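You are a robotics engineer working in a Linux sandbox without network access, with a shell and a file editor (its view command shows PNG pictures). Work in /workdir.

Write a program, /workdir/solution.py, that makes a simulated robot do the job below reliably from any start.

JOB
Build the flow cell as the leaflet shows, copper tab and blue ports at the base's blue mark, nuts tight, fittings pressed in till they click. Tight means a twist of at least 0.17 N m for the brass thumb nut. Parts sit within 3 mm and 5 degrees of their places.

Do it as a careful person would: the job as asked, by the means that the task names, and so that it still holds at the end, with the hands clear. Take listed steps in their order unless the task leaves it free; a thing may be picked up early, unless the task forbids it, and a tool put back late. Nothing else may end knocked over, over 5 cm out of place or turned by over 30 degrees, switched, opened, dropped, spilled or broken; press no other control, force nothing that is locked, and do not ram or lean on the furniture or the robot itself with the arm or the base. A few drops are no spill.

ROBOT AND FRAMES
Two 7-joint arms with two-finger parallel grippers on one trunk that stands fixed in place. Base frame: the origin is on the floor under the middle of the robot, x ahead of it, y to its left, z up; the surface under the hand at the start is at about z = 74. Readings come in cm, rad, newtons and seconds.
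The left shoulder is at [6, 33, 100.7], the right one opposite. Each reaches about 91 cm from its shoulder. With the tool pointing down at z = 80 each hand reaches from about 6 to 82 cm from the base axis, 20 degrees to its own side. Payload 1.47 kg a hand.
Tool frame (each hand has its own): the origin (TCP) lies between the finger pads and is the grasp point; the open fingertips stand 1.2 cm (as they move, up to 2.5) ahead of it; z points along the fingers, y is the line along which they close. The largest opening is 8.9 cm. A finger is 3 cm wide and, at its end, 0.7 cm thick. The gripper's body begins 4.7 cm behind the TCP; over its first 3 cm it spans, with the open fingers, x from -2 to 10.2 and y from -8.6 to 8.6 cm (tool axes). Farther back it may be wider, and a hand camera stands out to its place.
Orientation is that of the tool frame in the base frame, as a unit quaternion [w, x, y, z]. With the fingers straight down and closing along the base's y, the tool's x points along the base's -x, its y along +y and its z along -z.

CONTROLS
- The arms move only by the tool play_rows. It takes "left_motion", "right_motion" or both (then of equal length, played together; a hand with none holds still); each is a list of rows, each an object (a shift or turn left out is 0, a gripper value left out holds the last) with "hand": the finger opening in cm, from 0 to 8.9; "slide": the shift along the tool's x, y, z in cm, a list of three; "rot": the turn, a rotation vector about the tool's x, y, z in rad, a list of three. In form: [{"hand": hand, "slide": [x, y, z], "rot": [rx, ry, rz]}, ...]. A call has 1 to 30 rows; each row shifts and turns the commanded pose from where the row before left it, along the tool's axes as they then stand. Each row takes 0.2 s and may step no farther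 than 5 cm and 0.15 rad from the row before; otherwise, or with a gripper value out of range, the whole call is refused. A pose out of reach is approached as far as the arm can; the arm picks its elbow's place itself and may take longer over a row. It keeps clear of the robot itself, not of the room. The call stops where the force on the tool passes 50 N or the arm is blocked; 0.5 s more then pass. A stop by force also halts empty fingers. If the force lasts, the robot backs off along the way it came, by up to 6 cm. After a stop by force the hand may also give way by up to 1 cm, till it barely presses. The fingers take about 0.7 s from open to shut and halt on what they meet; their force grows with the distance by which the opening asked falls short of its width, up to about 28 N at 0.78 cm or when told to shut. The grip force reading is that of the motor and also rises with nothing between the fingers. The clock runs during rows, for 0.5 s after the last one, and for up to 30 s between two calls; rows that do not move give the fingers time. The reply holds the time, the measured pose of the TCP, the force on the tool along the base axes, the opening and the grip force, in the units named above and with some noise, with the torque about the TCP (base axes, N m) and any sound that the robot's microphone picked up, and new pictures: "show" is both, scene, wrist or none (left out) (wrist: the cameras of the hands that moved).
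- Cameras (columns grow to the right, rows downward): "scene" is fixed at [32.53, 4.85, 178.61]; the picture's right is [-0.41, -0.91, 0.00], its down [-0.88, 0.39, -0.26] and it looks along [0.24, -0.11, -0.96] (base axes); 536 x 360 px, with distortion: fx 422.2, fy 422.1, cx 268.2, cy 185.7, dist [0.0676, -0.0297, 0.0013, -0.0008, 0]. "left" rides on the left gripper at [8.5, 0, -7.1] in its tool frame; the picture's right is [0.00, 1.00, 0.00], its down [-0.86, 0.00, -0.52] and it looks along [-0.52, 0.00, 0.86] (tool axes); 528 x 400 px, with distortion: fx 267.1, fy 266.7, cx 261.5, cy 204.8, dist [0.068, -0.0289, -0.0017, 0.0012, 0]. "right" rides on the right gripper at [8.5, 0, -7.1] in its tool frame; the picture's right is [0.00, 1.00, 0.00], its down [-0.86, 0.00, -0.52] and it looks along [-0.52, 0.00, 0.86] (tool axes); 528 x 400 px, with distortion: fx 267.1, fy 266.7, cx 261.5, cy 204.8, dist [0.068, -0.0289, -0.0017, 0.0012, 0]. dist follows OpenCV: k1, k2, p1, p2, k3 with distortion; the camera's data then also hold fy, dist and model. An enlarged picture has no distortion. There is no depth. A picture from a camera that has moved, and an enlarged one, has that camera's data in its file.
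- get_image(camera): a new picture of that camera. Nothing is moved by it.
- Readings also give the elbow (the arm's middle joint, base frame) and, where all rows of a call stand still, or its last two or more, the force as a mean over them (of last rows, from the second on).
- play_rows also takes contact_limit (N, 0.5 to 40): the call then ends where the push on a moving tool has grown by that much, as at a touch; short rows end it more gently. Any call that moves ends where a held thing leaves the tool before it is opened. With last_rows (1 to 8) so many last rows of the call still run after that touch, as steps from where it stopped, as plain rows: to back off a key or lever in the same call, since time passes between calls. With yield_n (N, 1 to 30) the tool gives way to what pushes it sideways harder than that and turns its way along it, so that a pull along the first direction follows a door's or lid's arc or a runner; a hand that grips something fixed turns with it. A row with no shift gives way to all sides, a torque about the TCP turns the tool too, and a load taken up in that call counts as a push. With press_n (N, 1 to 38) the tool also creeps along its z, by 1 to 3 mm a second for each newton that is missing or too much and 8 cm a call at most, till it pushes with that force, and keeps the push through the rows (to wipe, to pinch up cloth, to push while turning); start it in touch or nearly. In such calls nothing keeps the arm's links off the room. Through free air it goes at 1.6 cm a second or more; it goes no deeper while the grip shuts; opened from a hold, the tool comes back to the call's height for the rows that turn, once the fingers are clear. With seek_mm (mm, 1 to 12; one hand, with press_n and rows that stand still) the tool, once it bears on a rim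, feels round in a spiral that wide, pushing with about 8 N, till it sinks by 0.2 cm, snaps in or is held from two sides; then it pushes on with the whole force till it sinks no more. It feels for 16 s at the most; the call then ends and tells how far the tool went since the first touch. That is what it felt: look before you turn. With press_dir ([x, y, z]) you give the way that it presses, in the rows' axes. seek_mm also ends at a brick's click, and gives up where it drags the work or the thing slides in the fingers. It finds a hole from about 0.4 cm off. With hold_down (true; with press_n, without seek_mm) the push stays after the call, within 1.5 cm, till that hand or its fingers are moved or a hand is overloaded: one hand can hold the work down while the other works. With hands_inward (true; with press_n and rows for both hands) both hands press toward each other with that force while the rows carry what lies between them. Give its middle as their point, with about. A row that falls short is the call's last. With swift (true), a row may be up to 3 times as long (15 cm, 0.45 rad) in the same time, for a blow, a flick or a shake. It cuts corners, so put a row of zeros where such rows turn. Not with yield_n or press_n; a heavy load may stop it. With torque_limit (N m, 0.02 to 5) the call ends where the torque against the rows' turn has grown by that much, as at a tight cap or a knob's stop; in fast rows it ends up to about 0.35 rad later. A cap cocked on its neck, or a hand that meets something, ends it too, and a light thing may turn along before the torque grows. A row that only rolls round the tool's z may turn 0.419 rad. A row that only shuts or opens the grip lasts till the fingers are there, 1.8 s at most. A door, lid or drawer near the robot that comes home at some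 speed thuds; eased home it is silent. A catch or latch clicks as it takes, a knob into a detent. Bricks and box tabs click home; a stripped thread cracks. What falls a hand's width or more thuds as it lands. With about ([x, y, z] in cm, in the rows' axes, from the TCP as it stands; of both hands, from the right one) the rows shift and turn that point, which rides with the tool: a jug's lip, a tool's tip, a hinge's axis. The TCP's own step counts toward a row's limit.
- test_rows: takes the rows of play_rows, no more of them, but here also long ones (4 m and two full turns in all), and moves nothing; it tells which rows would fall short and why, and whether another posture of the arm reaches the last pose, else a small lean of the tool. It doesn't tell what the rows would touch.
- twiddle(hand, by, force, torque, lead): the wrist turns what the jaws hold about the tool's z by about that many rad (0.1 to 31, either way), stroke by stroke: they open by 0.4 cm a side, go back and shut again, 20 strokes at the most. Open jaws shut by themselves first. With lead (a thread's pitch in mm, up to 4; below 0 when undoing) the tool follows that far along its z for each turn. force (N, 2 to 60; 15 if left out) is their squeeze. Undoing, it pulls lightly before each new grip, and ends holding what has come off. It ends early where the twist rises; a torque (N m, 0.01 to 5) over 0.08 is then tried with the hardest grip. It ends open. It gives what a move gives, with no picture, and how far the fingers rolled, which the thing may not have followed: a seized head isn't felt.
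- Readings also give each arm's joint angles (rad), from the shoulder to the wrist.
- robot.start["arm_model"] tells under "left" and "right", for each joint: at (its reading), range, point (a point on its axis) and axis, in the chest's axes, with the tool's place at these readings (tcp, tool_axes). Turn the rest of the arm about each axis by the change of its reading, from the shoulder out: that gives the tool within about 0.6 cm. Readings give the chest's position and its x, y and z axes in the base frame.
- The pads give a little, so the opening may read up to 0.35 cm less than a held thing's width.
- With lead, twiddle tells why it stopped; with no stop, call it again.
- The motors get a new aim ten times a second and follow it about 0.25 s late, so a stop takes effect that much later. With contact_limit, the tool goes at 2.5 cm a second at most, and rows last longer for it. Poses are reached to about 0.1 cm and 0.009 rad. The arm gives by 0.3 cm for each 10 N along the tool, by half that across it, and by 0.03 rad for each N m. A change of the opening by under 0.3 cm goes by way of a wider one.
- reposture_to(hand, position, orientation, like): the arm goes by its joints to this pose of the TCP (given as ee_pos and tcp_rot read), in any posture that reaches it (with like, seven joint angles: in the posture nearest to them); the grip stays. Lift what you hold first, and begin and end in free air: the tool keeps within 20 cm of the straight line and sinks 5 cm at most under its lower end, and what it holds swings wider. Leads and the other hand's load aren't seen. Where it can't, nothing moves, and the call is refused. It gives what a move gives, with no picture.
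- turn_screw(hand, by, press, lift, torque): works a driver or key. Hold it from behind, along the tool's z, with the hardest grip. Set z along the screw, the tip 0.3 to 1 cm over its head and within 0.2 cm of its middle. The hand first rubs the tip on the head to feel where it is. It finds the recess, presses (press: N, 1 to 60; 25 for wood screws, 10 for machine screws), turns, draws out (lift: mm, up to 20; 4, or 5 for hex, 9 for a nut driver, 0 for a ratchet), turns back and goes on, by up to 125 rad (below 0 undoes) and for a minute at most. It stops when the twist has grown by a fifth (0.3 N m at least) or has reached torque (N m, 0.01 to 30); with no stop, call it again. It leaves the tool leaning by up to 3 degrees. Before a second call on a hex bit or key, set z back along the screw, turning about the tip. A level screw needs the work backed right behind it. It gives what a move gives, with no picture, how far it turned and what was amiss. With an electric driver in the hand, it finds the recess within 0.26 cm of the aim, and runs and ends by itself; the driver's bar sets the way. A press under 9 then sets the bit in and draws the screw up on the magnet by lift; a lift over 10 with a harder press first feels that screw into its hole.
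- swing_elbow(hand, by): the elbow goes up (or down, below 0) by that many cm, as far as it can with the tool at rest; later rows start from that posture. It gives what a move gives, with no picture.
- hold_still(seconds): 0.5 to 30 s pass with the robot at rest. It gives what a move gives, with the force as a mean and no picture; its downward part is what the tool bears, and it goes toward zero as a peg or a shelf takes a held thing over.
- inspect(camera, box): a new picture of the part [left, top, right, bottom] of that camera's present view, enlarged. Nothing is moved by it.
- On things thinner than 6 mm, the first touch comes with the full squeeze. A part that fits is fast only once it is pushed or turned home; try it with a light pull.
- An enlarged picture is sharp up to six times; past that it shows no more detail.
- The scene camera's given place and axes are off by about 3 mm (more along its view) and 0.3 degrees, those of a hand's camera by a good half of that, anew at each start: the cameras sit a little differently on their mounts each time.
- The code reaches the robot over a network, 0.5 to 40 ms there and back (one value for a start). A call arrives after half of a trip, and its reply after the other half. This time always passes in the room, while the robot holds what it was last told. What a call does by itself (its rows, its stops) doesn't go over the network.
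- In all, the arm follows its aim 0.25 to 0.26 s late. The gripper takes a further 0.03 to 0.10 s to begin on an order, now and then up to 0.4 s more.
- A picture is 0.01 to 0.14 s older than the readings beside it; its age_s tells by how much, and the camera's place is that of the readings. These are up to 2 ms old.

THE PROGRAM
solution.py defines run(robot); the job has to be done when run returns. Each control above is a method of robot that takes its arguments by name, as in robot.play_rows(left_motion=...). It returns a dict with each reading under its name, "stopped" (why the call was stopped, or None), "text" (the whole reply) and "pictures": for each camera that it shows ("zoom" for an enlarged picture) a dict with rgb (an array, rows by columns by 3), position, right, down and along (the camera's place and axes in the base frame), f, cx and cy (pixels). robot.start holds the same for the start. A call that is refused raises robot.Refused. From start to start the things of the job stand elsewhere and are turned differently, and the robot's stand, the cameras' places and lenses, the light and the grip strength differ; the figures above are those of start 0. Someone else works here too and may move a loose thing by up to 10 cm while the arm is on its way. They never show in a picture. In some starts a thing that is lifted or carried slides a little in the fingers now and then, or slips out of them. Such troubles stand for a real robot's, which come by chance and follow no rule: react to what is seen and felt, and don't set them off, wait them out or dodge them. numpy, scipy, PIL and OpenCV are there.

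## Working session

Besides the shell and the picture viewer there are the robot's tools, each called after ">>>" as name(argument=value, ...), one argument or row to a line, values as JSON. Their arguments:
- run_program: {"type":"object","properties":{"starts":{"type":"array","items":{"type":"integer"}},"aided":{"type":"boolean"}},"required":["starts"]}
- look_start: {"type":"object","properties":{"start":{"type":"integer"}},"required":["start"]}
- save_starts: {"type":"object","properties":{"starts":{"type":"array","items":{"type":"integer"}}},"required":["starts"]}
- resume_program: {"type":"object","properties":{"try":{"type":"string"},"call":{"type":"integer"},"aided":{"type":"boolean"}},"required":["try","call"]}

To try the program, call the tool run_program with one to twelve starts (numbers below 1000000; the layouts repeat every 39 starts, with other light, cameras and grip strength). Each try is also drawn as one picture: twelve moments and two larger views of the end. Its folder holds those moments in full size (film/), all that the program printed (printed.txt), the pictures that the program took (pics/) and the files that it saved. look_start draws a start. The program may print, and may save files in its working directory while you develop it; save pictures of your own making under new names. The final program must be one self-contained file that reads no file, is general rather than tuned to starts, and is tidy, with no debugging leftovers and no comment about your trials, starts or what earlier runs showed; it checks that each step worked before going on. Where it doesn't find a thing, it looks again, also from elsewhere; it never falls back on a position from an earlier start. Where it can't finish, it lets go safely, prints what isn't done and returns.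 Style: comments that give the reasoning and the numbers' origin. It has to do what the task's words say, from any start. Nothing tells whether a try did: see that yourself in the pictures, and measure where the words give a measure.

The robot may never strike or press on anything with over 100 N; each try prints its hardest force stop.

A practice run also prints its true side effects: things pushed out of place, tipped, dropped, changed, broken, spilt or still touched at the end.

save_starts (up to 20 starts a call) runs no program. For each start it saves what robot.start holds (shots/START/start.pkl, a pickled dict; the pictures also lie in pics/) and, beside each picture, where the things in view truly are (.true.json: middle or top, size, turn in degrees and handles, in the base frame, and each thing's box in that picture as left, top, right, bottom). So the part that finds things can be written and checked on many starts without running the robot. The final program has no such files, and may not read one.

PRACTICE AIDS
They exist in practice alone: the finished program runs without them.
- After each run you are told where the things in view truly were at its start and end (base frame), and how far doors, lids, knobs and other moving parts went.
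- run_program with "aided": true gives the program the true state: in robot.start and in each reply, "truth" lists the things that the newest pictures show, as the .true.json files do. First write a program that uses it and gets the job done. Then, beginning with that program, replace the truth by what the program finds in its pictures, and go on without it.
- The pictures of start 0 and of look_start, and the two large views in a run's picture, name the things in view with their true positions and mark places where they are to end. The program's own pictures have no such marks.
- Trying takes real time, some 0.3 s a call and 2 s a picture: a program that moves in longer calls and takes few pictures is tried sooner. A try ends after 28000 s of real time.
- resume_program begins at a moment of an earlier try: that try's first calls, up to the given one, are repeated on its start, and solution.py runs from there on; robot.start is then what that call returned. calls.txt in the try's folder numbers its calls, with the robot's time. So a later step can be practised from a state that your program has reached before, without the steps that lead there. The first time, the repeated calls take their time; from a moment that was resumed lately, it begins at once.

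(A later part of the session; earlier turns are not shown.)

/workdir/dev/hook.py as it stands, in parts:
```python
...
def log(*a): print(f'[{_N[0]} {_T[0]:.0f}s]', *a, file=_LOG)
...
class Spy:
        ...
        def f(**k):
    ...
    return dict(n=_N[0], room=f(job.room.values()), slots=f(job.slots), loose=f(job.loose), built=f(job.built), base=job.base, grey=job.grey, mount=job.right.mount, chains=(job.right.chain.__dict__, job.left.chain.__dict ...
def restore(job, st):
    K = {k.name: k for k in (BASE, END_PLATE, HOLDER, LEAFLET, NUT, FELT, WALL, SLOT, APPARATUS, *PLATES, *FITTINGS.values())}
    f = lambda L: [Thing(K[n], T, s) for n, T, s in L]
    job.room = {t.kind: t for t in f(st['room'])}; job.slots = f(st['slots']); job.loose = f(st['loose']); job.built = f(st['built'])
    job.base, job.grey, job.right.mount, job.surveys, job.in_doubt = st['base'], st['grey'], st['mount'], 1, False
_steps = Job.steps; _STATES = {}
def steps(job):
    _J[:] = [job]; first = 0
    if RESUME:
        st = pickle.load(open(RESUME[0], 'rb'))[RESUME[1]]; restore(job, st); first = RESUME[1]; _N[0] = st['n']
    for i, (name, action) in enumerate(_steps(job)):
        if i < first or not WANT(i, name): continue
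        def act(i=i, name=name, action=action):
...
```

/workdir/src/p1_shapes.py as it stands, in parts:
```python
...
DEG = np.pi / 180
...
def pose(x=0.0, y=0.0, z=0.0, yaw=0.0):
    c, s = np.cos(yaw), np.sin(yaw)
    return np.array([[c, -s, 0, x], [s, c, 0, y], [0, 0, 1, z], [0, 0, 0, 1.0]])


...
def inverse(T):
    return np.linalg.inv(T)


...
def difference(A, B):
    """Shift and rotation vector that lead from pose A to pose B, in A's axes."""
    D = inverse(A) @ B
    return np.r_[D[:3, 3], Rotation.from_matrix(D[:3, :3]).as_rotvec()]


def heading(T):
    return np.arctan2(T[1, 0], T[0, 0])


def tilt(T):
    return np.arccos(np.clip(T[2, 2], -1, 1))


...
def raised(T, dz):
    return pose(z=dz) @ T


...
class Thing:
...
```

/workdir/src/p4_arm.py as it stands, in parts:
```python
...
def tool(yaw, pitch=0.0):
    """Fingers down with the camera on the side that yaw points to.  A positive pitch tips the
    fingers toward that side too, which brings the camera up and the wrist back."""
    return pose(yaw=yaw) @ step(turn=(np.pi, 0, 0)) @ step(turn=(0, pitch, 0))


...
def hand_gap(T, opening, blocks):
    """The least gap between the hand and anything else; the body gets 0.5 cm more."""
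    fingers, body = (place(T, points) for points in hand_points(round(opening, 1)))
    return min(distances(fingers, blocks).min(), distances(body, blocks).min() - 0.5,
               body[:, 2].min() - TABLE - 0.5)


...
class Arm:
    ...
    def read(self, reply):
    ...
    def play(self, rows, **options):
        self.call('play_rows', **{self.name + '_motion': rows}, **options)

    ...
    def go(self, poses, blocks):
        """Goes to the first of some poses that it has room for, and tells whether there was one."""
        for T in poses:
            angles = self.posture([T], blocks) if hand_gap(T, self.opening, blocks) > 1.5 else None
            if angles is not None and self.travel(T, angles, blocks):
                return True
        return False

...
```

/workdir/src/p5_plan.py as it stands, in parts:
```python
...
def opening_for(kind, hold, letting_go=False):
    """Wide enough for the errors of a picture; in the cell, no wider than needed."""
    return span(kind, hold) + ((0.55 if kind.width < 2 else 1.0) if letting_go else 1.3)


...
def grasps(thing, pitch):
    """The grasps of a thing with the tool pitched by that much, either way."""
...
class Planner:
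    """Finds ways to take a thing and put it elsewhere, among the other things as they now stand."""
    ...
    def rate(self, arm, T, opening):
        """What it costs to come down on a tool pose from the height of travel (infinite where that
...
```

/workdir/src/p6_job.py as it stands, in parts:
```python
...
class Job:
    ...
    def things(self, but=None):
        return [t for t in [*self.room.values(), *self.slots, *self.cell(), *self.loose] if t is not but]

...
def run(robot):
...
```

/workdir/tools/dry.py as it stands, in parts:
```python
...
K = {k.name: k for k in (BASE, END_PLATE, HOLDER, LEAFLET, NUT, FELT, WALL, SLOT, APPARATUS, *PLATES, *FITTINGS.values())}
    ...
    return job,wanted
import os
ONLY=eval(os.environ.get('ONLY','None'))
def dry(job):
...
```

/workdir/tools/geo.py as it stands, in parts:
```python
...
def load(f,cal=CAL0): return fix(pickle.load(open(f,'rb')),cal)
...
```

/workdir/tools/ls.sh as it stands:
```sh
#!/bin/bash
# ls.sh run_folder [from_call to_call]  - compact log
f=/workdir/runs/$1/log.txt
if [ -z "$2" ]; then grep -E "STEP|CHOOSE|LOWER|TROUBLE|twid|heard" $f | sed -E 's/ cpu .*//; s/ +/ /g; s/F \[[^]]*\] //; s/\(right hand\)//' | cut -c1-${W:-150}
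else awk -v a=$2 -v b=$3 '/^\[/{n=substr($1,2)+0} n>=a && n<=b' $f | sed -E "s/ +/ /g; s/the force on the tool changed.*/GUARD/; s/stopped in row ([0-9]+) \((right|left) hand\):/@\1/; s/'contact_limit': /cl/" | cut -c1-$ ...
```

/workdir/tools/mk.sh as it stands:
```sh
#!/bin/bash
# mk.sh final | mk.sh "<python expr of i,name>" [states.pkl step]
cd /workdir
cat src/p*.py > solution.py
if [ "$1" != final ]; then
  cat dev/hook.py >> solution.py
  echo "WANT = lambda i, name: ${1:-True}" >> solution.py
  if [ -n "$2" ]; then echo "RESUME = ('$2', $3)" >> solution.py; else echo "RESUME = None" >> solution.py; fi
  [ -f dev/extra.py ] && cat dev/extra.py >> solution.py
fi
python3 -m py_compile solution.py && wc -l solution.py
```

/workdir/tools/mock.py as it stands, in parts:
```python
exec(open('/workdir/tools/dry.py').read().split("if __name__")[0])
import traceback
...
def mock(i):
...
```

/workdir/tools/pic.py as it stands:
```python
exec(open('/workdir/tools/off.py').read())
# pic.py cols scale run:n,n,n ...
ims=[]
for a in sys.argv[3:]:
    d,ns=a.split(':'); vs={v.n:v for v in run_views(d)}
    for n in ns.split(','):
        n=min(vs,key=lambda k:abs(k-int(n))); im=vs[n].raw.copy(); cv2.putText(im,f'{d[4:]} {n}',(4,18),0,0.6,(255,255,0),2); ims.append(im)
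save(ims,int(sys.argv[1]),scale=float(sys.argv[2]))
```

```bash
cd /workdir; a=$(grep "STEP 12" runs/021_start11/log.txt | sed -E 's/^\[([0-9]+).*/\1/'); b=$(grep "STEP 14" runs/021_start11/log.txt | sed -E 's/^\[([0-9]+).*/\1/'); W=330 tools/ls.sh 021_start11 $a $b
```

```text
[348 580s] measure base (65.81 -9.80 74.00 y156.8 t0.0) d [ 0. 0.02 0. 0. 0. -0.1 ] score 0.73
[348 580s] measure end plate (65.83 -9.78 79.67 y156.9 t0.0) d [-0.02 -0. 0.04 0. 0. 0.07] score 0.87
[348 580s] STEP 12 set on nut 1
[348 580s] CHOOSE thumb nut (54.22 -22.61 74.00 y0.0 t0.0) right (54.22 -22.61 76.80 y15.0 t0.0) direct cpu 1.6
[349 586s] repo r 0 [54.21, -22.61, 89.97] w 6.35 F [0.1, 0.6, -0.1] q3 -0.0 q7 -0.1
[350 587s] play r 1 [54.23, -22.6, 89.98] w 3.75 F [0.3, 0.3, -0.5] q3 -0.0 q7 -0.1
[351 587s] measure thumb nut (54.22 -22.58 74.00 y0.0 t0.0) d [0.01 0.03 0. 0. 0. 0. ] score 0.81
[352 589s] play r 7 [54.22, -22.65, 80.37] w 3.75 F [0.3, 0.2, 0.8] q3 -0.0 q7 -0.1
[353 592s] play r 11 {cl5} [54.16, -22.55, 76.83] w 3.75 F [-0.5, 0.2, -0.1] q3 -0.0 q7 -0.1
[354 592s] play r 1 [54.15, -22.55, 76.81] w 2.5 F [0.8, -0.6, -0.6] q3 -0.0 q7 -0.1
[355 594s] play r 5 [54.2, -22.49, 78.0] w 2.5 F [-0.1, 0.5, -0.6] q3 -0.0 q7 -0.1
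[356 596s] play r 8 [54.17, -22.45, 90.01] w 2.5 F [-1.0, 0.5, -0.4] q3 -0.0 q7 -0.1
[357 599s] repo r 0 [71.16, -8.86, 90.03] w 2.5 F [0.5, 0.1, -0.2] q3 0.0 q7 -0.0
[358 600s] play r 2 [71.17, -8.95, 86.99] w 2.5 F [-0.4, -0.1, -0.1] q3 0.0 q7 -0.0
[359 600s] measure thumb nut (71.20 -8.95 84.15 y21.6 t0.5) d [-0.04 -0.02 -0.03 0.02 -0.49 -0. ] score 0.76
[359 600s] measure thumb nut (71.01 -9.03 83.96 y21.6 t0.4) d [-0.24 -0.02 -0.22 0.01 0.41 -0. ] score 0.80
[359 600s] measure base (65.86 -9.73 74.00 y156.8 t0.0) d [-0.03 -0.08 0. 0. 0. 0.01] score 0.68
[360 601s] play r 1 [71.22, -8.72, 87.02] w 2.5 F [0.4, 0.3, -0.3] q3 0.0 q7 -0.0
[361 603s] play r 4 {cl5} [71.28, -8.83, 85.39] w 2.5 F [0.7, -0.7, -0.9] q3 0.0 q7 -0.0
[362 603s] play r 1 [71.2, -8.73, 85.41] w 2.5 F [0.5, 0.3, -0.9] q3 0.0 q7 -0.0
[363 604s] play r 1 [71.31, -8.91, 85.48] w 2.5 F [0.2, 0.0, -0.2] q3 0.0 q7 -0.0
[364 607s] play r 11 {cl10} [71.22, -8.82, 84.39] w 2.5 F [-1.0, -0.8, -0.3] q3 0.0 q7 -0.0 @11 GUARD
[364 607s] LOWER short -0.05 off [-0.06 0.02]
[365 608s] play r 1 [71.23, -8.82, 84.41] w 3.46 F [0.6, 0.5, 0.6] q3 0.0 q7 -0.0
[366 610s] play r 6 [71.22, -8.81, 86.93] w 3.46 F [0.3, -0.5, -1.0] q3 0.0 q7 -0.0
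[367 611s] play r 2 [71.22, -8.81, 89.89] w 3.46 F [-0.6, -0.6, -0.6] q3 0.0 q7 -0.0
[368 611s] measure base (65.85 -9.76 74.00 y156.8 t0.0) d [-0. 0.03 0. 0. 0. 0.06] score 0.63
[368 611s] measure thumb nut (71.29 -8.82 81.65 y156.8 t0.0) d [-0.03 0.02 0.05 0. 0. 0. ] score 0.77
[368 611s] STEP 13 tighten nut 1
[369 611s] measure base (65.87 -9.77 74.00 y156.8 t0.0) d [-0.02 0.01 0. 0. 0. -0.06] score 0.64
[369 611s] measure thumb nut (71.28 -8.83 81.64 y156.8 t0.0) d [-0. -0. 0.04 0. 0. -0. ] score 0.77
[370 613s] play r 1 [71.24, -8.82, 89.93] w 3.59 F [0.2, 1.0, -0.6] q3 0.0 q7 -0.0
[371 614s] play r 2 [71.24, -8.9, 88.05] w 3.59 F [0.2, 0.9, -0.5] q3 0.0 q7 -0.0
[372 617s] play r 11 {cl5} [71.35, -8.82, 84.38] w 3.59 F [0.9, 0.1, 0.1] q3 0.0 q7 -0.0
[373 678s] twid r 0 [71.22, -8.79, 84.12] w 3.76 F [0.6, -0.2, -0.7] q3 -0.4 q7 2.8 fingers rolled: 18.675 strokes: 7
[374 680s] play r 6 [71.23, -8.8, 86.64] w 3.76 F [0.0, 0.3, -0.3] q3 -0.4 q7 2.8
[375 681s] play r 3 [71.26, -8.84, 89.99] w 3.76 F [0.3, -0.1, -0.2] q3 -0.4 q7 2.8
[376 686s] repo r 0 [71.25, -8.84, 89.97] w 3.76 F [0.1, 0.5, 0.6] q3 0.1 q7 -0.0
[377 686s] measure base (65.85 -9.78 74.00 y156.8 t0.0) d [0.01 0.02 0. 0. 0. 0.07] score 0.64
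[377 686s] measure thumb nut (71.26 -8.83 81.35 y156.8 t0.0) d [-0. 0. -0.3 0. 0. -0. ] score 0.79
[378 688s] play r 1 [71.26, -8.83, 89.99] w 3.55 F [0.3, -0.3, 0.4] q3 0.1 q7 -0.0
[379 688s] play r 2 [71.28, -8.9, 87.71] w 3.55 F [-0.1, -0.2, 0.4] q3 0.1 q7 -0.0
[380 691s] play r 11 {cl5} [71.23, -8.75, 84.1] w 3.55 F [-0.1, 1.1, 0.0] q3 0.1 q7 -0.0
[381 753s] twid r 0 [71.3, -8.74, 83.84] w 3.71 F [-0.2, -1.3, -0.4] q3 -0.4 q7 2.8 fingers rolled: 18.675 strokes: 7
[382 755s] play r 6 [71.33, -8.75, 86.33] w 3.71 F [-1.0, 0.1, -0.7] q3 -0.4 q7 2.8
[383 756s] play r 3 [71.34, -8.75, 89.97] w 3.71 F [-0.4, -0.1, 0.3] q3 -0.4 q7 2.8
[384 761s] repo r 0 [71.23, -8.85, 90.05] w 3.71 F [-0.4, 0.7, 0.4] q3 0.0 q7 -0.0
[385 761s] measure base (65.85 -9.72 74.00 y157.1 t0.0) d [ 0.02 -0.06 0. 0. 0. 0.24] score 0.66
[385 761s] measure thumb nut (71.26 -8.75 81.04 y157.1 t0.0) d [-0. -0. -0.31 0. 0. 0. ] score 0.79
[386 762s] play r 1 [71.23, -8.84, 90.0] w 3.58 F [0.2, -0.6, 0.5] q3 0.0 q7 -0.0
[387 763s] play r 2 [71.31, -8.74, 87.31] w 3.58 F [0.7, 0.1, -0.3] q3 0.0 q7 -0.0
[388 766s] play r 10 {cl5} [71.29, -8.72, 83.78] w 3.58 F [-0.2, -1.1, 0.0] q3 0.0 q7 -0.0
[389 792s] twid r 0 [71.22, -8.72, 83.66] w 3.73 F [-0.7, 0.1, 0.1] q3 0.0 q7 0.1 fingers rolled: 3.211 strokes: 4 stopped: the twist at the wrist rose to the torque asked for
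[390 793s] play r 5 [71.22, -8.75, 86.19] w 3.73 F [0.8, -0.6, 1.0] q3 0.0 q7 0.1
[391 794s] play r 3 [71.23, -8.75, 89.87] w 3.73 F [-0.7, -0.8, -1.2] q3 0.0 q7 0.1
[392 794s] measure base (65.89 -9.71 74.00 y157.3 t0.0) d [-0.02 -0.03 0. 0. 0. 0.17] score 0.61
[392 794s] measure thumb nut (71.29 -8.72 80.95 y157.3 t0.0) d [-0. 0. -0.09 0. 0. -0. ] score 0.82
[392 794s] STEP 14 set on nut 2
[392 794s] CHOOSE thumb nut (56.50 -29.23 74.00 y0.0 t0.0) right (56.50 -29.23 76.80 y0.0 t0.0) direct cpu 1.6
```

```bash
cd /workdir; ls runs/021_start11 | head -20; cat runs/021_start11/printed.txt | cut -c1-200; tools/ls.sh 021_start11 | grep -A40 "STEP 12" | cut -c1-170; python3 - <<'E'
import pickle
P=pickle.load(open('/workdir/runs/021_start11/pics.pkl','rb'))
t=[p for p in P if p['truth']][-8]['truth']
for x in t[:40]:
    if 'nut' in x['name']: print(x)
E
```

```text
calls.txt
film
film.png
log.txt
pics
pics.pkl
printed.txt
solution.py
states.pkl
there is no room to grasp the blue fitting; looking again
there is no room to grasp the blue fitting; looking again
there is no room to grasp the blue fitting; looking again
there is no room to grasp the blue fitting; looking again
there is no room to grasp the blue fitting; looking again
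Not done: press in a blue fitting
sim 1776 s, real 3428 s, cpu 243 s
[348 580s] STEP 12 set on nut 1
[348 580s] CHOOSE thumb nut (54.22 -22.61 74.00 y0.0 t0.0) right (54.22 -22.61 76.80 y15.0 t0.0) direct
[364 607s] LOWER short -0.05 off [-0.06 0.02]
[368 611s] STEP 13 tighten nut 1
[373 678s] twid r 0 [71.22, -8.79, 84.12] w 3.76 q3 -0.4 q7 2.8 fingers rolled: 18.675 strokes: 7
[381 753s] twid r 0 [71.3, -8.74, 83.84] w 3.71 q3 -0.4 q7 2.8 fingers rolled: 18.675 strokes: 7
[389 792s] twid r 0 [71.22, -8.72, 83.66] w 3.73 q3 0.0 q7 0.1 fingers rolled: 3.211 strokes: 4 stopped: the twist at the wrist rose to the torque ask
[392 794s] STEP 14 set on nut 2
[392 794s] CHOOSE thumb nut (56.50 -29.23 74.00 y0.0 t0.0) right (56.50 -29.23 76.80 y0.0 t0.0) direct
[407 818s] LOWER short 0.67 off [ 0.08 -0.03]
[415 828s] LOWER short -0.00 off [0.02 0.02]
[419 831s] STEP 15 tighten nut 2
[424 900s] twid r 0 [60.45, -10.71, 83.98] w 3.72 q3 -0.4 q7 3.0 fingers rolled: 18.85 strokes: 7
[432 984s] twid r 0 [60.42, -10.69, 83.76] w 3.74 q3 -0.3 q7 2.0 fingers rolled: 14.678 strokes: 9
[440 1009s] twid r 0 [60.44, -10.71, 83.87] w 3.71 q3 -0.0 q7 0.2 fingers rolled: 0.035 strokes: 2 stopped: the twist at the wrist rose to the torque 
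[443 1012s] STEP 16 set on nut 3
[443 1012s] CHOOSE thumb nut (56.20 -41.32 74.00 y0.0 t0.0) right (56.42 -41.10 76.98 y45.0 t8.0) direct
[460 1038s] LOWER short 0.04 off [-0.01 -0. ]
[464 1042s] STEP 17 tighten nut 3
[470 1112s] twid r 0 [62.7, -5.18, 84.23] w 3.75 q3 -0.4 q7 2.9 fingers rolled: 18.675 strokes: 7
[478 1186s] twid r 0 [62.65, -5.21, 83.96] w 3.82 q3 -0.4 q7 2.9 fingers rolled: 18.675 strokes: 7
[486 1218s] twid r 0 [62.78, -5.12, 83.78] w 3.76 q3 -0.5 q7 2.7 fingers rolled: 2.269 strokes: 3 stopped: the twist at the wrist rose to the torque a
[489 1221s] STEP 18 set on nut 4
[489 1221s] CHOOSE thumb nut (62.10 -21.92 74.00 y0.0 t0.0) right (62.10 -21.92 76.80 y15.0 t0.0) direct
[505 1248s] LOWER short 0.53 off [0. 0.02]
[515 1260s] LOWER short -0.07 off [-0.1 -0.01]
[519 1263s] STEP 19 tighten nut 4
[524 1331s] twid r 0 [68.92, -14.26, 84.14] w 3.64 q3 -0.5 q7 2.8 fingers rolled: 18.85 strokes: 7
[532 1412s] twid r 0 [68.94, -14.26, 83.74] w 3.71 q3 0.1 q7 -0.1 fingers rolled: 16.197 strokes: 8 stopped: the twist at the wrist rose to the torque
[535 1414s] STEP 20 press in a red fitting
[535 1414s] CHOOSE red fitting (76.49 -38.67 74.00 y0.0 t0.0) right (76.22 -38.60 77.88 y-15.0 t8.0) direct
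[550 1441s] LOWER short 0.82 off [ 0.36 -0.19]
[563 1488s] play r 4 {'contact_limit': 10} [64.72, -7.6, 83.88] w 1.27 q3 -0.0 q7 0.9 heard: snap
[563 1488s] LOWER short 0.06 off [-0.03 -0.09]
[567 1493s] STEP 21 press in a red fitting
[567 1493s] CHOOSE red fitting (69.21 -24.59 74.64 y180.0 t90.0) right (66.57 -24.47 76.76 y-2.5 t55.0) via (64.00 -24.00 74.00 y0.0 t0.0)
[587 1529s] CHOOSE red fitting (64.00 -24.00 74.00 y60.0 t0.0) right (64.00 -24.00 78.00 y15.0 t0.0) direct
[604 1554s] play r 3 {'contact_limit': 10} [63.92, -10.51, 84.15] w 1.29 q3 0.0 q7 0.2 heard: snap
[604 1554s] LOWER short 0.04 off [ 0.02 -0.11]
[608 1558s] STEP 22 press in a blue fitting
[608 1558s] CHOOSE blue fitting (52.61 -33.68 74.00 y0.0 t0.0) right (52.61 -33.68 78.00 y0.0 t0.0) direct
{'name': 'brass thumb nut', 'centre': [71.2, -8.7, 81.8], 'size': [2.5, 2.5, 1.6], 'yaw': -168.0, 'tilt': 0, 'foot_top_z': [81.0, 82.6]}
{'name': 'brass thumb nut', 'centre': [68.9, -14.3, 81.9], 'size': [2.5, 2.5, 1.6], 'yaw': -173.0, 'tilt': 0, 'foot_top_z': [81.1, 82.7]}
{'name': 'brass thumb nut', 'centre': [60.4, -10.7, 81.9], 'size': [2.5, 2.5, 1.6], 'yaw': 81.0, 'tilt': 0, 'foot_top_z': [81.1, 82.7]}
{'name': 'brass thumb nut', 'centre': [62.7, -5.2, 81.8], 'size': [2.5, 2.5, 1.6], 'yaw': -35.0, 'tilt': 0, 'foot_top_z': [81.0, 82.6]}
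```

```bash
cd /workdir; python3 - <<'E'
import re,collections,numpy as np
np.set_printoptions(precision=2,suppress=True,linewidth=200)
for s in (0,1,9,11):
    L=[l for l in open(f'runs/021_start{s}/log.txt')]
    out=collections.defaultdict(list)
    for a,b in zip(L,L[1:]):
        ma,mb=[re.match(r'\[(\d+) .*measure (.*?) \(.* d \[(.*)\] score (.*)',x) for x in (a,b)]
        if ma and mb and ma[1]==mb[1] and ma[2]==mb[2] and ma[2]!='base':
            da,db=[np.array(m[3].split(),float) for m in (ma,mb)]
            out[ma[2]].append('%s:%.2f/%.2f>%.2f/%.2f(%+.2f)'%(ma[1],da[0],da[2],db[0],db[2],float(mb[4])-float(ma[4])))
    print('==',s,[l.strip()[-50:] for l in L if 'BASE' in l][:1])
    for k,v in out.items(): print('  ',k[:8],*v[:5])
E
```

```text
== 0 [' t0.0) mount [-0.08  0.06 -0.21 -1.3  -2.28  0.4 ]']
   copper c 40:-0.07/-0.00>-0.09/-0.02(+0.00)
   gasket 59:-0.07/-0.01>-0.09/-0.03(+0.01) 200:-0.02/0.04>-0.03/0.02(+0.01) 238:-0.03/0.02>-0.03/0.01(+0.00) 280:-0.21/-0.21>-0.27/-0.29(+0.01) 298:0.04/0.03>0.05/0.04(+0.00)
   felt pad 79:0.20/-0.00>0.39/-0.20(+0.08) 108:-0.21/-0.16>-0.27/-0.23(+0.01) 138:-0.06/-0.04>-0.19/-0.17(+0.04) 148:-0.05/-0.03>-0.15/-0.14(+0.03)
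   flow fra 169:0.03/0.07>0.04/0.08(+0.00) 179:0.01/-0.00>0.01/-0.00(+0.00) 259:0.06/0.02>0.07/0.03(+0.00)
   membrane 219:0.00/-0.01>-0.00/-0.02(+0.00)
   titanium 319:-0.13/-0.20>-0.16/-0.25(+0.02) 337:-0.07/0.01>-0.08/-0.00(+0.00)
   end plat 358:-0.01/0.10>-0.01/0.10(+0.00)
   thumb nu 379:-0.03/-0.02>-0.31/-0.24(+0.06) 413:-0.10/0.03>-0.26/-0.12(+0.03) 457:-0.06/-0.01>-0.01/0.02(+0.01) 502:-0.06/-0.03>-0.19/-0.15(+0.02) 559:-0.07/0.01>-0.20/-0.06(+0.00)
   red fitt 614:-0.03/-0.01>-0.14/-0.11(+0.02)
== 1 [' t0.0) mount [-0.08 -0.09  0.04  1.38 -0.74 -0.41]']
   copper c 40:-0.09/-0.01>-0.12/-0.04(+0.01)
   gasket 61:0.05/-0.02>0.08/-0.06(+0.00) 163:0.08/-0.02>0.11/-0.05(+0.00) 203:0.12/-0.20>0.15/-0.24(+0.01) 221:0.18/0.03>0.22/-0.00(+0.00) 263:0.14/-0.08>0.16/-0.10(+0.00)
   felt pad 81:-0.04/0.01>-0.04/0.01(+0.00) 111:0.10/-0.02>-0.31/0.18(+0.02)
   flow fra 132:0.02/0.00>0.02/-0.00(+0.00) 142:0.02/-0.01>0.03/-0.01(+0.00) 242:0.02/0.02>0.01/0.03(-0.01)
   membrane 182:0.08/-0.05>0.10/-0.07(+0.00)
   titanium 302:-0.13/-0.18>-0.16/-0.22(+0.02) 320:-0.02/0.01>-0.02/0.01(+0.00)
   end plat 341:-0.10/0.03>-0.11/0.02(+0.00) 351:-0.04/0.09>-0.03/0.10(+0.00)
   thumb nu 370:-0.01/-0.04>-0.33/-0.29(+0.01) 415:-0.03/-0.01>-0.08/-0.05(+0.00)
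== 9 [' t0.0) mount [-0.08  0.    0.01 -4.49  1.   -0.47]']
   copper c 40:-0.03/-0.04>-0.04/-0.06(+0.01)
   gasket 60:0.10/0.05>0.12/0.03(+0.00) 152:0.06/0.02>0.08/0.00(+0.00) 210:0.24/-0.28>0.30/-0.35(+0.02) 228:0.07/-0.03>0.09/-0.06(+0.00) 286:0.19/-0.31>0.23/-0.35(+0.02)
   felt pad 80:-0.06/-0.11>-0.19/-0.24(+0.03) 110:-0.03/-0.09>-0.19/-0.24(+0.08)
   flow fra 131:0.04/-0.01>0.06/-0.02(+0.00) 249:0.14/-0.25>0.17/-0.29(+0.00) 267:0.03/0.00>0.04/-0.01(+0.00)
   membrane 171:0.09/-0.34>0.13/-0.39(+0.01) 189:0.05/-0.03>0.07/-0.05(+0.00)
== 11 [' t0.0) mount [-0.12 -0.06 -0.42 -6.15  6.54 -2.74]']
   copper c 52:-0.02/-0.04>-0.05/-0.07(+0.00)
   gasket 73:-0.02/-0.04>-0.03/-0.06(+0.02) 134:0.00/-0.01>-0.00/-0.01(+0.00) 176:-0.09/-0.13>-0.11/-0.16(+0.00) 194:0.01/-0.05>0.00/-0.07(+0.00) 252:-0.06/-0.12>-0.07/-0.14(+0.00)
   felt pad 93:0.05/-0.07>-0.05/-0.17(+0.04)
   flow fra 114:0.04/0.00>0.04/0.00(+0.00) 214:-0.02/-0.08>-0.03/-0.09(+0.00) 232:-0.01/-0.02>-0.02/-0.02(+0.00)
   membrane 155:-0.01/-0.05>-0.04/-0.09(+0.01)
   titanium 291:-0.07/-0.11>-0.10/-0.15(+0.00) 309:-0.05/0.02>-0.07/-0.01(-0.01)
   end plat 328:0.10/0.05>0.10/0.06(+0.01) 338:-0.04/0.04>-0.04/0.04(+0.00)
   thumb nu 359:-0.04/-0.03>-0.24/-0.22(+0.04) 403:-0.03/-0.03>-0.15/-0.15(+0.02) 411:-0.02/-0.03>-0.17/-0.16(+0.04) 454:-0.05/0.01>-0.01/0.02(+0.00) 500:-0.04/0.00>-0.21/-0.14(+0.01)
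   red fitt 546:-0.03/-0.01>-0.17/-0.19(+0.01) 557:-0.01/-0.03>-0.02/0.14(+0.06) 581:0.05/0.04>-0.05/0.04(-0.04) 598:-0.01/0.00>-0.10/-0.05(+0.03)
   blue fit 619:-0.03/-0.00>-0.02/0.06(+0.00)
```

```bash
cd /workdir; cat >> tools/dry.py <<'E'
E
python3 - <<'E'
s=open('/workdir/tools/dry.py').read()
s=s.replace("import os\n","""def restore(job, st):
    f = lambda L: [Thing(K[n], T, s) for n, T, s in L]
    job.room = {t.kind: t for t in f(st['room'])}; job.slots = f(st['slots']); job.loose = f(st['loose']); job.built = f(st['built'])
    job.base, job.grey, job.right.mount, job.surveys, job.in_doubt = st['base'], st['grey'], st['mount'], 1, False
def at_step(run,stp,robot=R):
    s=int(run.split('start')[1]); f=f'/workdir/shots/{s}/start.pkl'
    st=pickle.load(open(f if os.path.exists(f) else '/workdir/shots/0/start.pkl','rb')); st.setdefault('stopped',None); st.setdefault('text','')
    job=Job(robot(st)); S=pickle.load(open(f'/workdir/runs/{run}/states.pkl','rb'))[stp]; restore(job,S)
    job.right.chain.__dict__.update(S['chains'][0]); job.left.chain.__dict__.update(S['chains'][1]); return job
def ps(T): return f'({T[0,3]:.2f} {T[1,3]:.2f} {T[2,3]:.2f} y{heading(T)/DEG:.1f} t{min(tilt(T), np.pi-tilt(T))/DEG:.1f})'
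import os
""")
open('/workdir/tools/dry.py','w').write(s)
E
cat > /tmp/d.py <<'E'
exec(open('/workdir/tools/mock.py').read().split("def mock(i)")[0])
job=at_step('021_start11',23)
for t in [*job.room.values(),*job.loose]: print(t.kind.name,ps(t.T),t.T[:3,2].round(2))
th=job.loose[0]; pl=Planner(job.things(but=th))
for p in (0,8,16,24,32,45,55):
  for T in grasps(th,p*DEG):
    o=opening_for(th.kind,inverse(T)@th.T)
    print(p,ps(T),T[:3,2].round(1),'gap %.2f'%hand_gap(T,o,pl.blocks),['%.1f'%hand_gap(raised(T,d),o,pl.blocks) for d in (1,2.5,5,9)],[pl.rate(a,T,o)[0] for a in (job.right,job.left)])
E
python3 /tmp/d.py; tools/ls.sh 021_start11 | grep -B1 -A6 "STEP 23" | cut -c1-170; grep -A6 SURVEY runs/021_start11/log.txt | tail -7; python3 tools/pic.py 2 0.9 021_start11:640,641
```

```text
wall (44.80 -48.40 74.20 y0.0 t0.0) [0. 0. 1.]
leaflet (77.53 -13.66 74.22 y0.8 t3.7) [-0.07 -0.    1.  ]
apparatus (75.67 32.51 74.00 y-0.2 t0.0) [0. 0. 1.]
fitting holder (71.08 -28.27 74.00 y87.0 t0.0) [0. 0. 1.]
blue fitting (73.79 -21.91 74.64 y0.0 t90.0) [ 1.   -0.07  0.  ]
0 (75.43 -22.02 76.60 y-3.8 t0.0) [-0. -0. -1.] gap -0.89 ['-0.8', '-0.9', '-0.9', '1.2'] [inf, inf]
0 (75.43 -22.02 76.60 y176.2 t0.0) [ 0.  0. -1.] gap 0.50 ['0.5', '1.1', '2.5', '2.5'] [inf, inf]
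8 (75.13 -22.00 76.78 y-3.8 t8.0) [ 0.1 -0.  -1. ] gap -0.89 ['-0.9', '-0.3', '1.0', '2.5'] [inf, inf]
8 (75.74 -22.04 76.78 y-3.8 t8.0) [-0.1  0.  -1. ] gap -0.88 ['-0.9', '-0.9', '-0.9', '-0.4'] [inf, inf]
8 (75.74 -22.04 76.78 y176.2 t8.0) [-0.1  0.  -1. ] gap -0.67 ['-0.2', '0.6', '1.9', '2.5'] [inf, inf]
8 (75.13 -22.00 76.78 y176.2 t8.0) [ 0.1 -0.  -1. ] gap 0.38 ['0.5', '1.2', '2.5', '2.5'] [inf, inf]
16 (75.33 -22.02 76.92 y-3.8 t16.0) [ 0.3 -0.  -1. ] gap -0.07 ['0.4', '1.2', '2.5', '2.5'] [inf, inf]
16 (75.54 -22.03 76.92 y-3.8 t16.0) [-0.3  0.  -1. ] gap -0.86 ['-0.9', '-0.9', '-0.9', '-0.9'] [inf, inf]
16 (75.54 -22.03 76.92 y176.2 t16.0) [-0.3  0.  -1. ] gap -0.89 ['-0.9', '-0.4', '0.8', '2.5'] [inf, inf]
16 (75.33 -22.02 76.92 y176.2 t16.0) [ 0.3 -0.  -1. ] gap 0.39 ['0.9', '1.5', '2.5', '2.5'] [inf, inf]
24 (75.31 -22.01 76.99 y-3.8 t24.0) [ 0.4 -0.  -0.9] gap 0.06 ['0.5', '0.9', '2.5', '2.5'] [inf, inf]
24 (75.56 -22.03 76.99 y-3.8 t24.0) [-0.4  0.  -0.9] gap -0.88 ['-0.8', '-0.9', '-0.8', '-0.9'] [inf, inf]
24 (75.56 -22.03 76.99 y176.2 t24.0) [-0.4  0.  -0.9] gap -0.87 ['-0.9', '-0.9', '-0.3', '1.7'] [inf, inf]
24 (75.31 -22.01 76.99 y176.2 t24.0) [ 0.4 -0.  -0.9] gap 0.06 ['0.5', '0.9', '2.5', '2.5'] [inf, inf]
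32 (75.12 -22.00 77.01 y-3.8 t32.0) [ 0.5 -0.  -0.8] gap 0.08 ['0.3', '0.4', '2.2', '2.5'] [inf, inf]
32 (75.75 -22.04 77.01 y-3.8 t32.0) [-0.5  0.  -0.8] gap -0.90 ['-0.9', '-0.9', '-0.9', '-0.7'] [inf, inf]
32 (75.75 -22.04 77.01 y176.2 t32.0) [-0.5  0.  -0.8] gap -0.90 ['-0.9', '-0.9', '-0.9', '0.3'] [inf, inf]
32 (75.12 -22.00 77.01 y176.2 t32.0) [ 0.5 -0.  -0.8] gap 0.08 ['0.3', '0.4', '2.2', '2.5'] [inf, inf]
45 (74.73 -21.98 76.93 y-3.8 t45.0) [ 0.7 -0.  -0.7] gap 0.09 ['0.1', '0.3', '0.9', '2.5'] [inf, inf]
45 (76.14 -22.07 76.93 y-3.8 t45.0) [-0.7  0.  -0.7] gap -0.90 ['-0.9', '-0.9', '-0.9', '-0.9'] [inf, inf]
45 (76.14 -22.07 76.93 y176.2 t45.0) [-0.7  0.  -0.7] gap -0.90 ['-0.9', '-0.9', '-0.9', '-0.9'] [inf, inf]
45 (74.73 -21.98 76.93 y176.2 t45.0) [ 0.7 -0.  -0.7] gap -0.68 ['0.1', '0.3', '0.9', '2.5'] [inf, inf]
55 (74.44 -21.96 76.76 y-3.8 t55.0) [ 0.8 -0.1 -0.6] gap -0.23 ['-0.3', '0.0', '0.5', '2.5'] [inf, inf]
55 (76.43 -22.09 76.76 y-3.8 t55.0) [-0.8  0.1 -0.6] gap -2.79 ['-1.8', '-0.9', '-0.9', '-0.9'] [inf, inf]
55 (76.43 -22.09 76.76 y176.2 t55.0) [-0.8  0.1 -0.6] gap -0.89 ['-0.9', '-0.9', '-0.9', '-0.9'] [inf, inf]
55 (74.44 -21.96 76.76 y176.2 t55.0) [ 0.8 -0.1 -0.6] gap -2.79 ['-1.8', '-0.3', '0.5', '2.5'] [inf, inf]
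[625 1585s] LOWER short -0.02 off [ 0.01 -0.13]
[629 1590s] STEP 23 press in a blue fitting
[629 1590s] choose TROUBLE there is no room to grasp the blue fitting
[644 1631s] STEP 23 press in a blue fitting
[644 1631s] choose TROUBLE there is no room to grasp the blue fitting
[657 1666s] STEP 23 press in a blue fitting
[657 1666s] choose TROUBLE there is no room to grasp the blue fitting
[672 1711s] STEP 23 press in a blue fitting
[672 1711s] choose TROUBLE there is no room to grasp the blue fitting
[687 1752s] STEP 23 press in a blue fitting
[687 1752s] choose TROUBLE there is no room to grasp the blue fitting
[687 1752s] SURVEY cpu 7 
      wall (44.80 -48.40 74.20 y0.0 t0.0) 1.00 
      leaflet (77.53 -13.66 74.22 y0.8 t3.7) 0.53 
      apparatus (75.67 32.51 74.00 y-0.2 t0.0) 0.74 
      fitting holder (71.07 -28.29 74.00 y86.9 t0.0) 0.90 
      blue fitting (73.82 -21.91 74.64 y0.0 t90.0) 0.66
[687 1752s] STEP 23 press in a blue fitting
```

View /tmp/o.png

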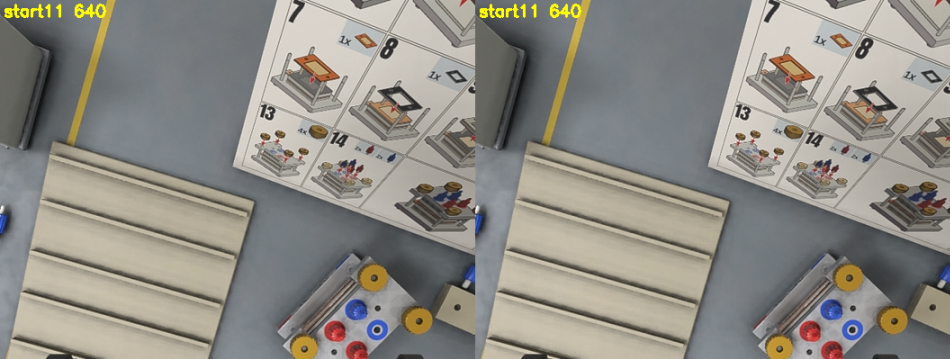

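```bash
cd /workdir; cat > dev/extra.py <<'E'

def _run(robot):
    job = Job(robot); _J[:] = [job]; arm = job.right
    rnd = np.random.default_rng(1)
    for xy in ((70, -9), (52, -14)):
        T0 = pose(*xy, 95) @ tool(0.3)
        arm.go([T0], [])
        def move(T, n, still=0, **o):
            w = difference(arm.T, T)
            arm.play([{'slide': (w[:3] / n).tolist(), 'rot': (w[3:] / n).tolist()}] * n + [{}] * still, **o)
            return (arm.T[:3, 3] - T[:3, 3])
        for name, kw in dict(plain4=dict(n=4), y4=dict(n=4, yield_n=10), y4c=dict(n=4, yield_n=10, contact_limit=5), y12c=dict(n=12, yield_n=10, contact_limit=5),
                             y12c2=dict(n=12, yield_n=2, contact_limit=10), y4s3=dict(n=4, still=3, yield_n=10), p12c=dict(n=12, contact_limit=10), p4s3=dict(n=4, still=3)).items():
            E = []
            for k in range(5):
                T = pose(*rnd.normal(size=2) * 0.1, -1.2 * (k % 2 == 0)) @ T0
                E.append(move(T, **kw))
            E = np.array(E); print(xy, name, 'rms', np.sqrt((E ** 2).mean(0)).round(3), (E[:, :2] * 100).round().astype(int).tolist())
        E = [move(T0, 1, yield_n=10) for k in range(4)]; print('corr y1', (np.array(E)[:, :2] * 100).round().astype(int).tolist())
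        E = [move(T0, 1) for k in range(4)]; print('corr p1', (np.array(E)[:, :2] * 100).round().astype(int).tolist())
        E = [move(T0, 4, yield_n=10) for k in range(3)]; print('corr y4', (np.array(E)[:, :2] * 100).round().astype(int).tolist())
        E = [(arm.play([{}]), arm.T[:3, 3] - T0[:3, 3])[1] for k in range(3)]; print('still', (np.array(E)[:, :2] * 100).round().astype(int).tolist())
E
tools/mk.sh True
```

```text
1747 solution.py
```

>>> run_program(
  starts=[11],
  aided=true,
)

```text
start 11: the program ran to its end; ended at 198 s after 110 calls; force stops 0; side effects: none; picture: runs/022_start11/film.png
truly, at the start (base frame, cm): cell base middle [67.4, -9.3, 78.2], turned 157.0 degrees; copper cathode middle [47.3, 21.3, 75.6], turned -176.0 degrees; black gasket middle [49.0, 13.4, 75.6], turned -176.0 degrees; white flow frame middle [70.2, 6.7, 75.9], turned 4.0 degrees; black gasket middle [59.9, 6.1, 75.6], turned 4.0 degrees; orange membrane middle [59.4, 14.0, 75.6], turned 4.0 degrees; black gasket middle [69.7, 14.7, 75.6], turned 4.0 degrees; white flow frame middle [49.5, 5.4, 75.9], turned -176.0 degrees; black gasket middle [58.8, 22.0, 75.6], turned 4.0 degrees; titanium anode middle [70.4, 22.8, 75.6], turned 4.0 degrees; carbon felt pad middle [50.2, -28.1, 74.5], turned -15.0 degrees; cell end plate middle [48.9, -8.7, 74.7], turned 105.0 degrees; brass thumb nut middle [54.2, -22.6, 74.8], turned 19.0 degrees; brass thumb nut middle [62.1, -21.9, 74.8], turned 57.0 degrees; brass thumb nut middle [56.5, -29.2, 74.8], turned -106.0 degrees; brass thumb nut middle [56.2, -41.2, 74.8], turned 100.0 degrees
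truly, at the end (base frame, cm): cell base middle [67.4, -9.3, 78.2], turned 157.0 degrees; copper cathode middle [47.3, 21.3, 75.6], turned -176.0 degrees; black gasket middle [49.0, 13.4, 75.6], turned -176.0 degrees; white flow frame middle [70.2, 6.7, 75.9], turned 4.0 degrees; black gasket middle [59.9, 6.1, 75.6], turned 4.0 degrees; orange membrane middle [59.4, 14.0, 75.6], turned 4.0 degrees; black gasket middle [69.7, 14.7, 75.6], turned 4.0 degrees; white flow frame middle [49.5, 5.4, 75.9], turned -176.0 degrees; black gasket middle [58.8, 22.0, 75.6], turned 4.0 degrees; titanium anode middle [70.4, 22.8, 75.6], turned 4.0 degrees; carbon felt pad middle [50.2, -28.1, 74.5], turned -15.0 degrees; cell end plate middle [48.9, -8.7, 74.7], turned 105.0 degrees; brass thumb nut middle [54.2, -22.6, 74.8], turned 19.0 degrees; brass thumb nut middle [62.1, -21.9, 74.8], turned 57.0 degrees; brass thumb nut middle [56.5, -29.2, 74.8], turned -106.0 degrees; brass thumb nut middle [56.2, -41.2, 74.8], turned 100.0 degrees
(70, -9) plain4 rms [0.08 0.07 0.03] [[-3, -6], [6, 9], [8, -7], [-13, 3], [6, -5]]
(70, -9) y4 rms [0.01 0.07 0.04] [[-1, 3], [2, -6], [-1, 12], [0, -8], [1, 1]]
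(70, -9) y4c rms [0.06 0.03 0.12] [[-3, 0], [9, 1], [-5, -4], [7, 3], [-5, 4]]
(70, -9) y12c rms [0.06 0.07 0.05] [[-5, -8], [3, 4], [-8, -9], [5, 5], [-9, -6]]
(70, -9) y12c2 rms [0.05 0.05 0.07] [[1, 6], [6, 4], [4, 0], [4, 4], [-9, 8]]
(70, -9) y4s3 rms [0.03 0.06 0.04] [[-1, -7], [7, 5], [0, -3], [-1, 10], [-1, -2]]
(70, -9) p12c rms [0.06 0.06 0.05] [[-4, -11], [-4, 5], [-12, 1], [3, 5], [0, 1]]
(70, -9) p4s3 rms [0.02 0.05 0.01] [[-1, -4], [-2, 3], [0, 6], [1, 0], [-3, -7]]
corr y1 [[3, 1], [3, 2], [-3, -5], [-4, 9]]
corr p1 [[3, -6], [1, -4], [-2, 2], [-1, 3]]
corr y4 [[7, -5], [0, 2], [-1, 2]]
still [[-1, 3], [-1, 2], [-1, 2]]
(52, -14) plain4 rms [0.05 0.03 0.04] [[8, -2], [0, -2], [1, 2], [0, 5], [-7, 2]]
(52, -14) y4 rms [0.07 0.07 0.05] [[8, -9], [-1, 6], [-5, -3], [-5, 9], [10, -5]]
(52, -14) y4c rms [0.03 0.03 0.04] [[-5, -3], [0, 2], [2, 3], [4, -3], [0, 2]]
(52, -14) y12c rms [0.04 0.05 0.05] [[-3, 10], [4, 3], [0, -1], [6, 4], [2, -3]]
(52, -14) y12c2 rms [0.08 0.04 0.04] [[-14, 1], [8, -7], [-5, -4], [4, -1], [2, 1]]
(52, -14) y4s3 rms [0.04 0.03 0.04] [[-5, -5], [2, 0], [2, -2], [-2, 1], [-6, 0]]
(52, -14) p12c rms [0.06 0.03 0.07] [[3, -1], [-1, 0], [-11, 1], [-6, 4], [0, -4]]
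(52, -14) p4s3 rms [0.03 0.02 0.04] [[-3, 0], [2, 3], [1, -3], [-2, 2], [-4, -2]]
corr y1 [[0, -3], [2, 0], [3, -2], [-3, 10]]
corr p1 [[6, -9], [0, 0], [-1, -2], [-6, 8]]
corr y4 [[-1, -2], [0, -8], [2, 12]]
still [[5, 7], [5, 7], [5, 7]]
sim 198 s, real 203 s, cpu 1 s
```

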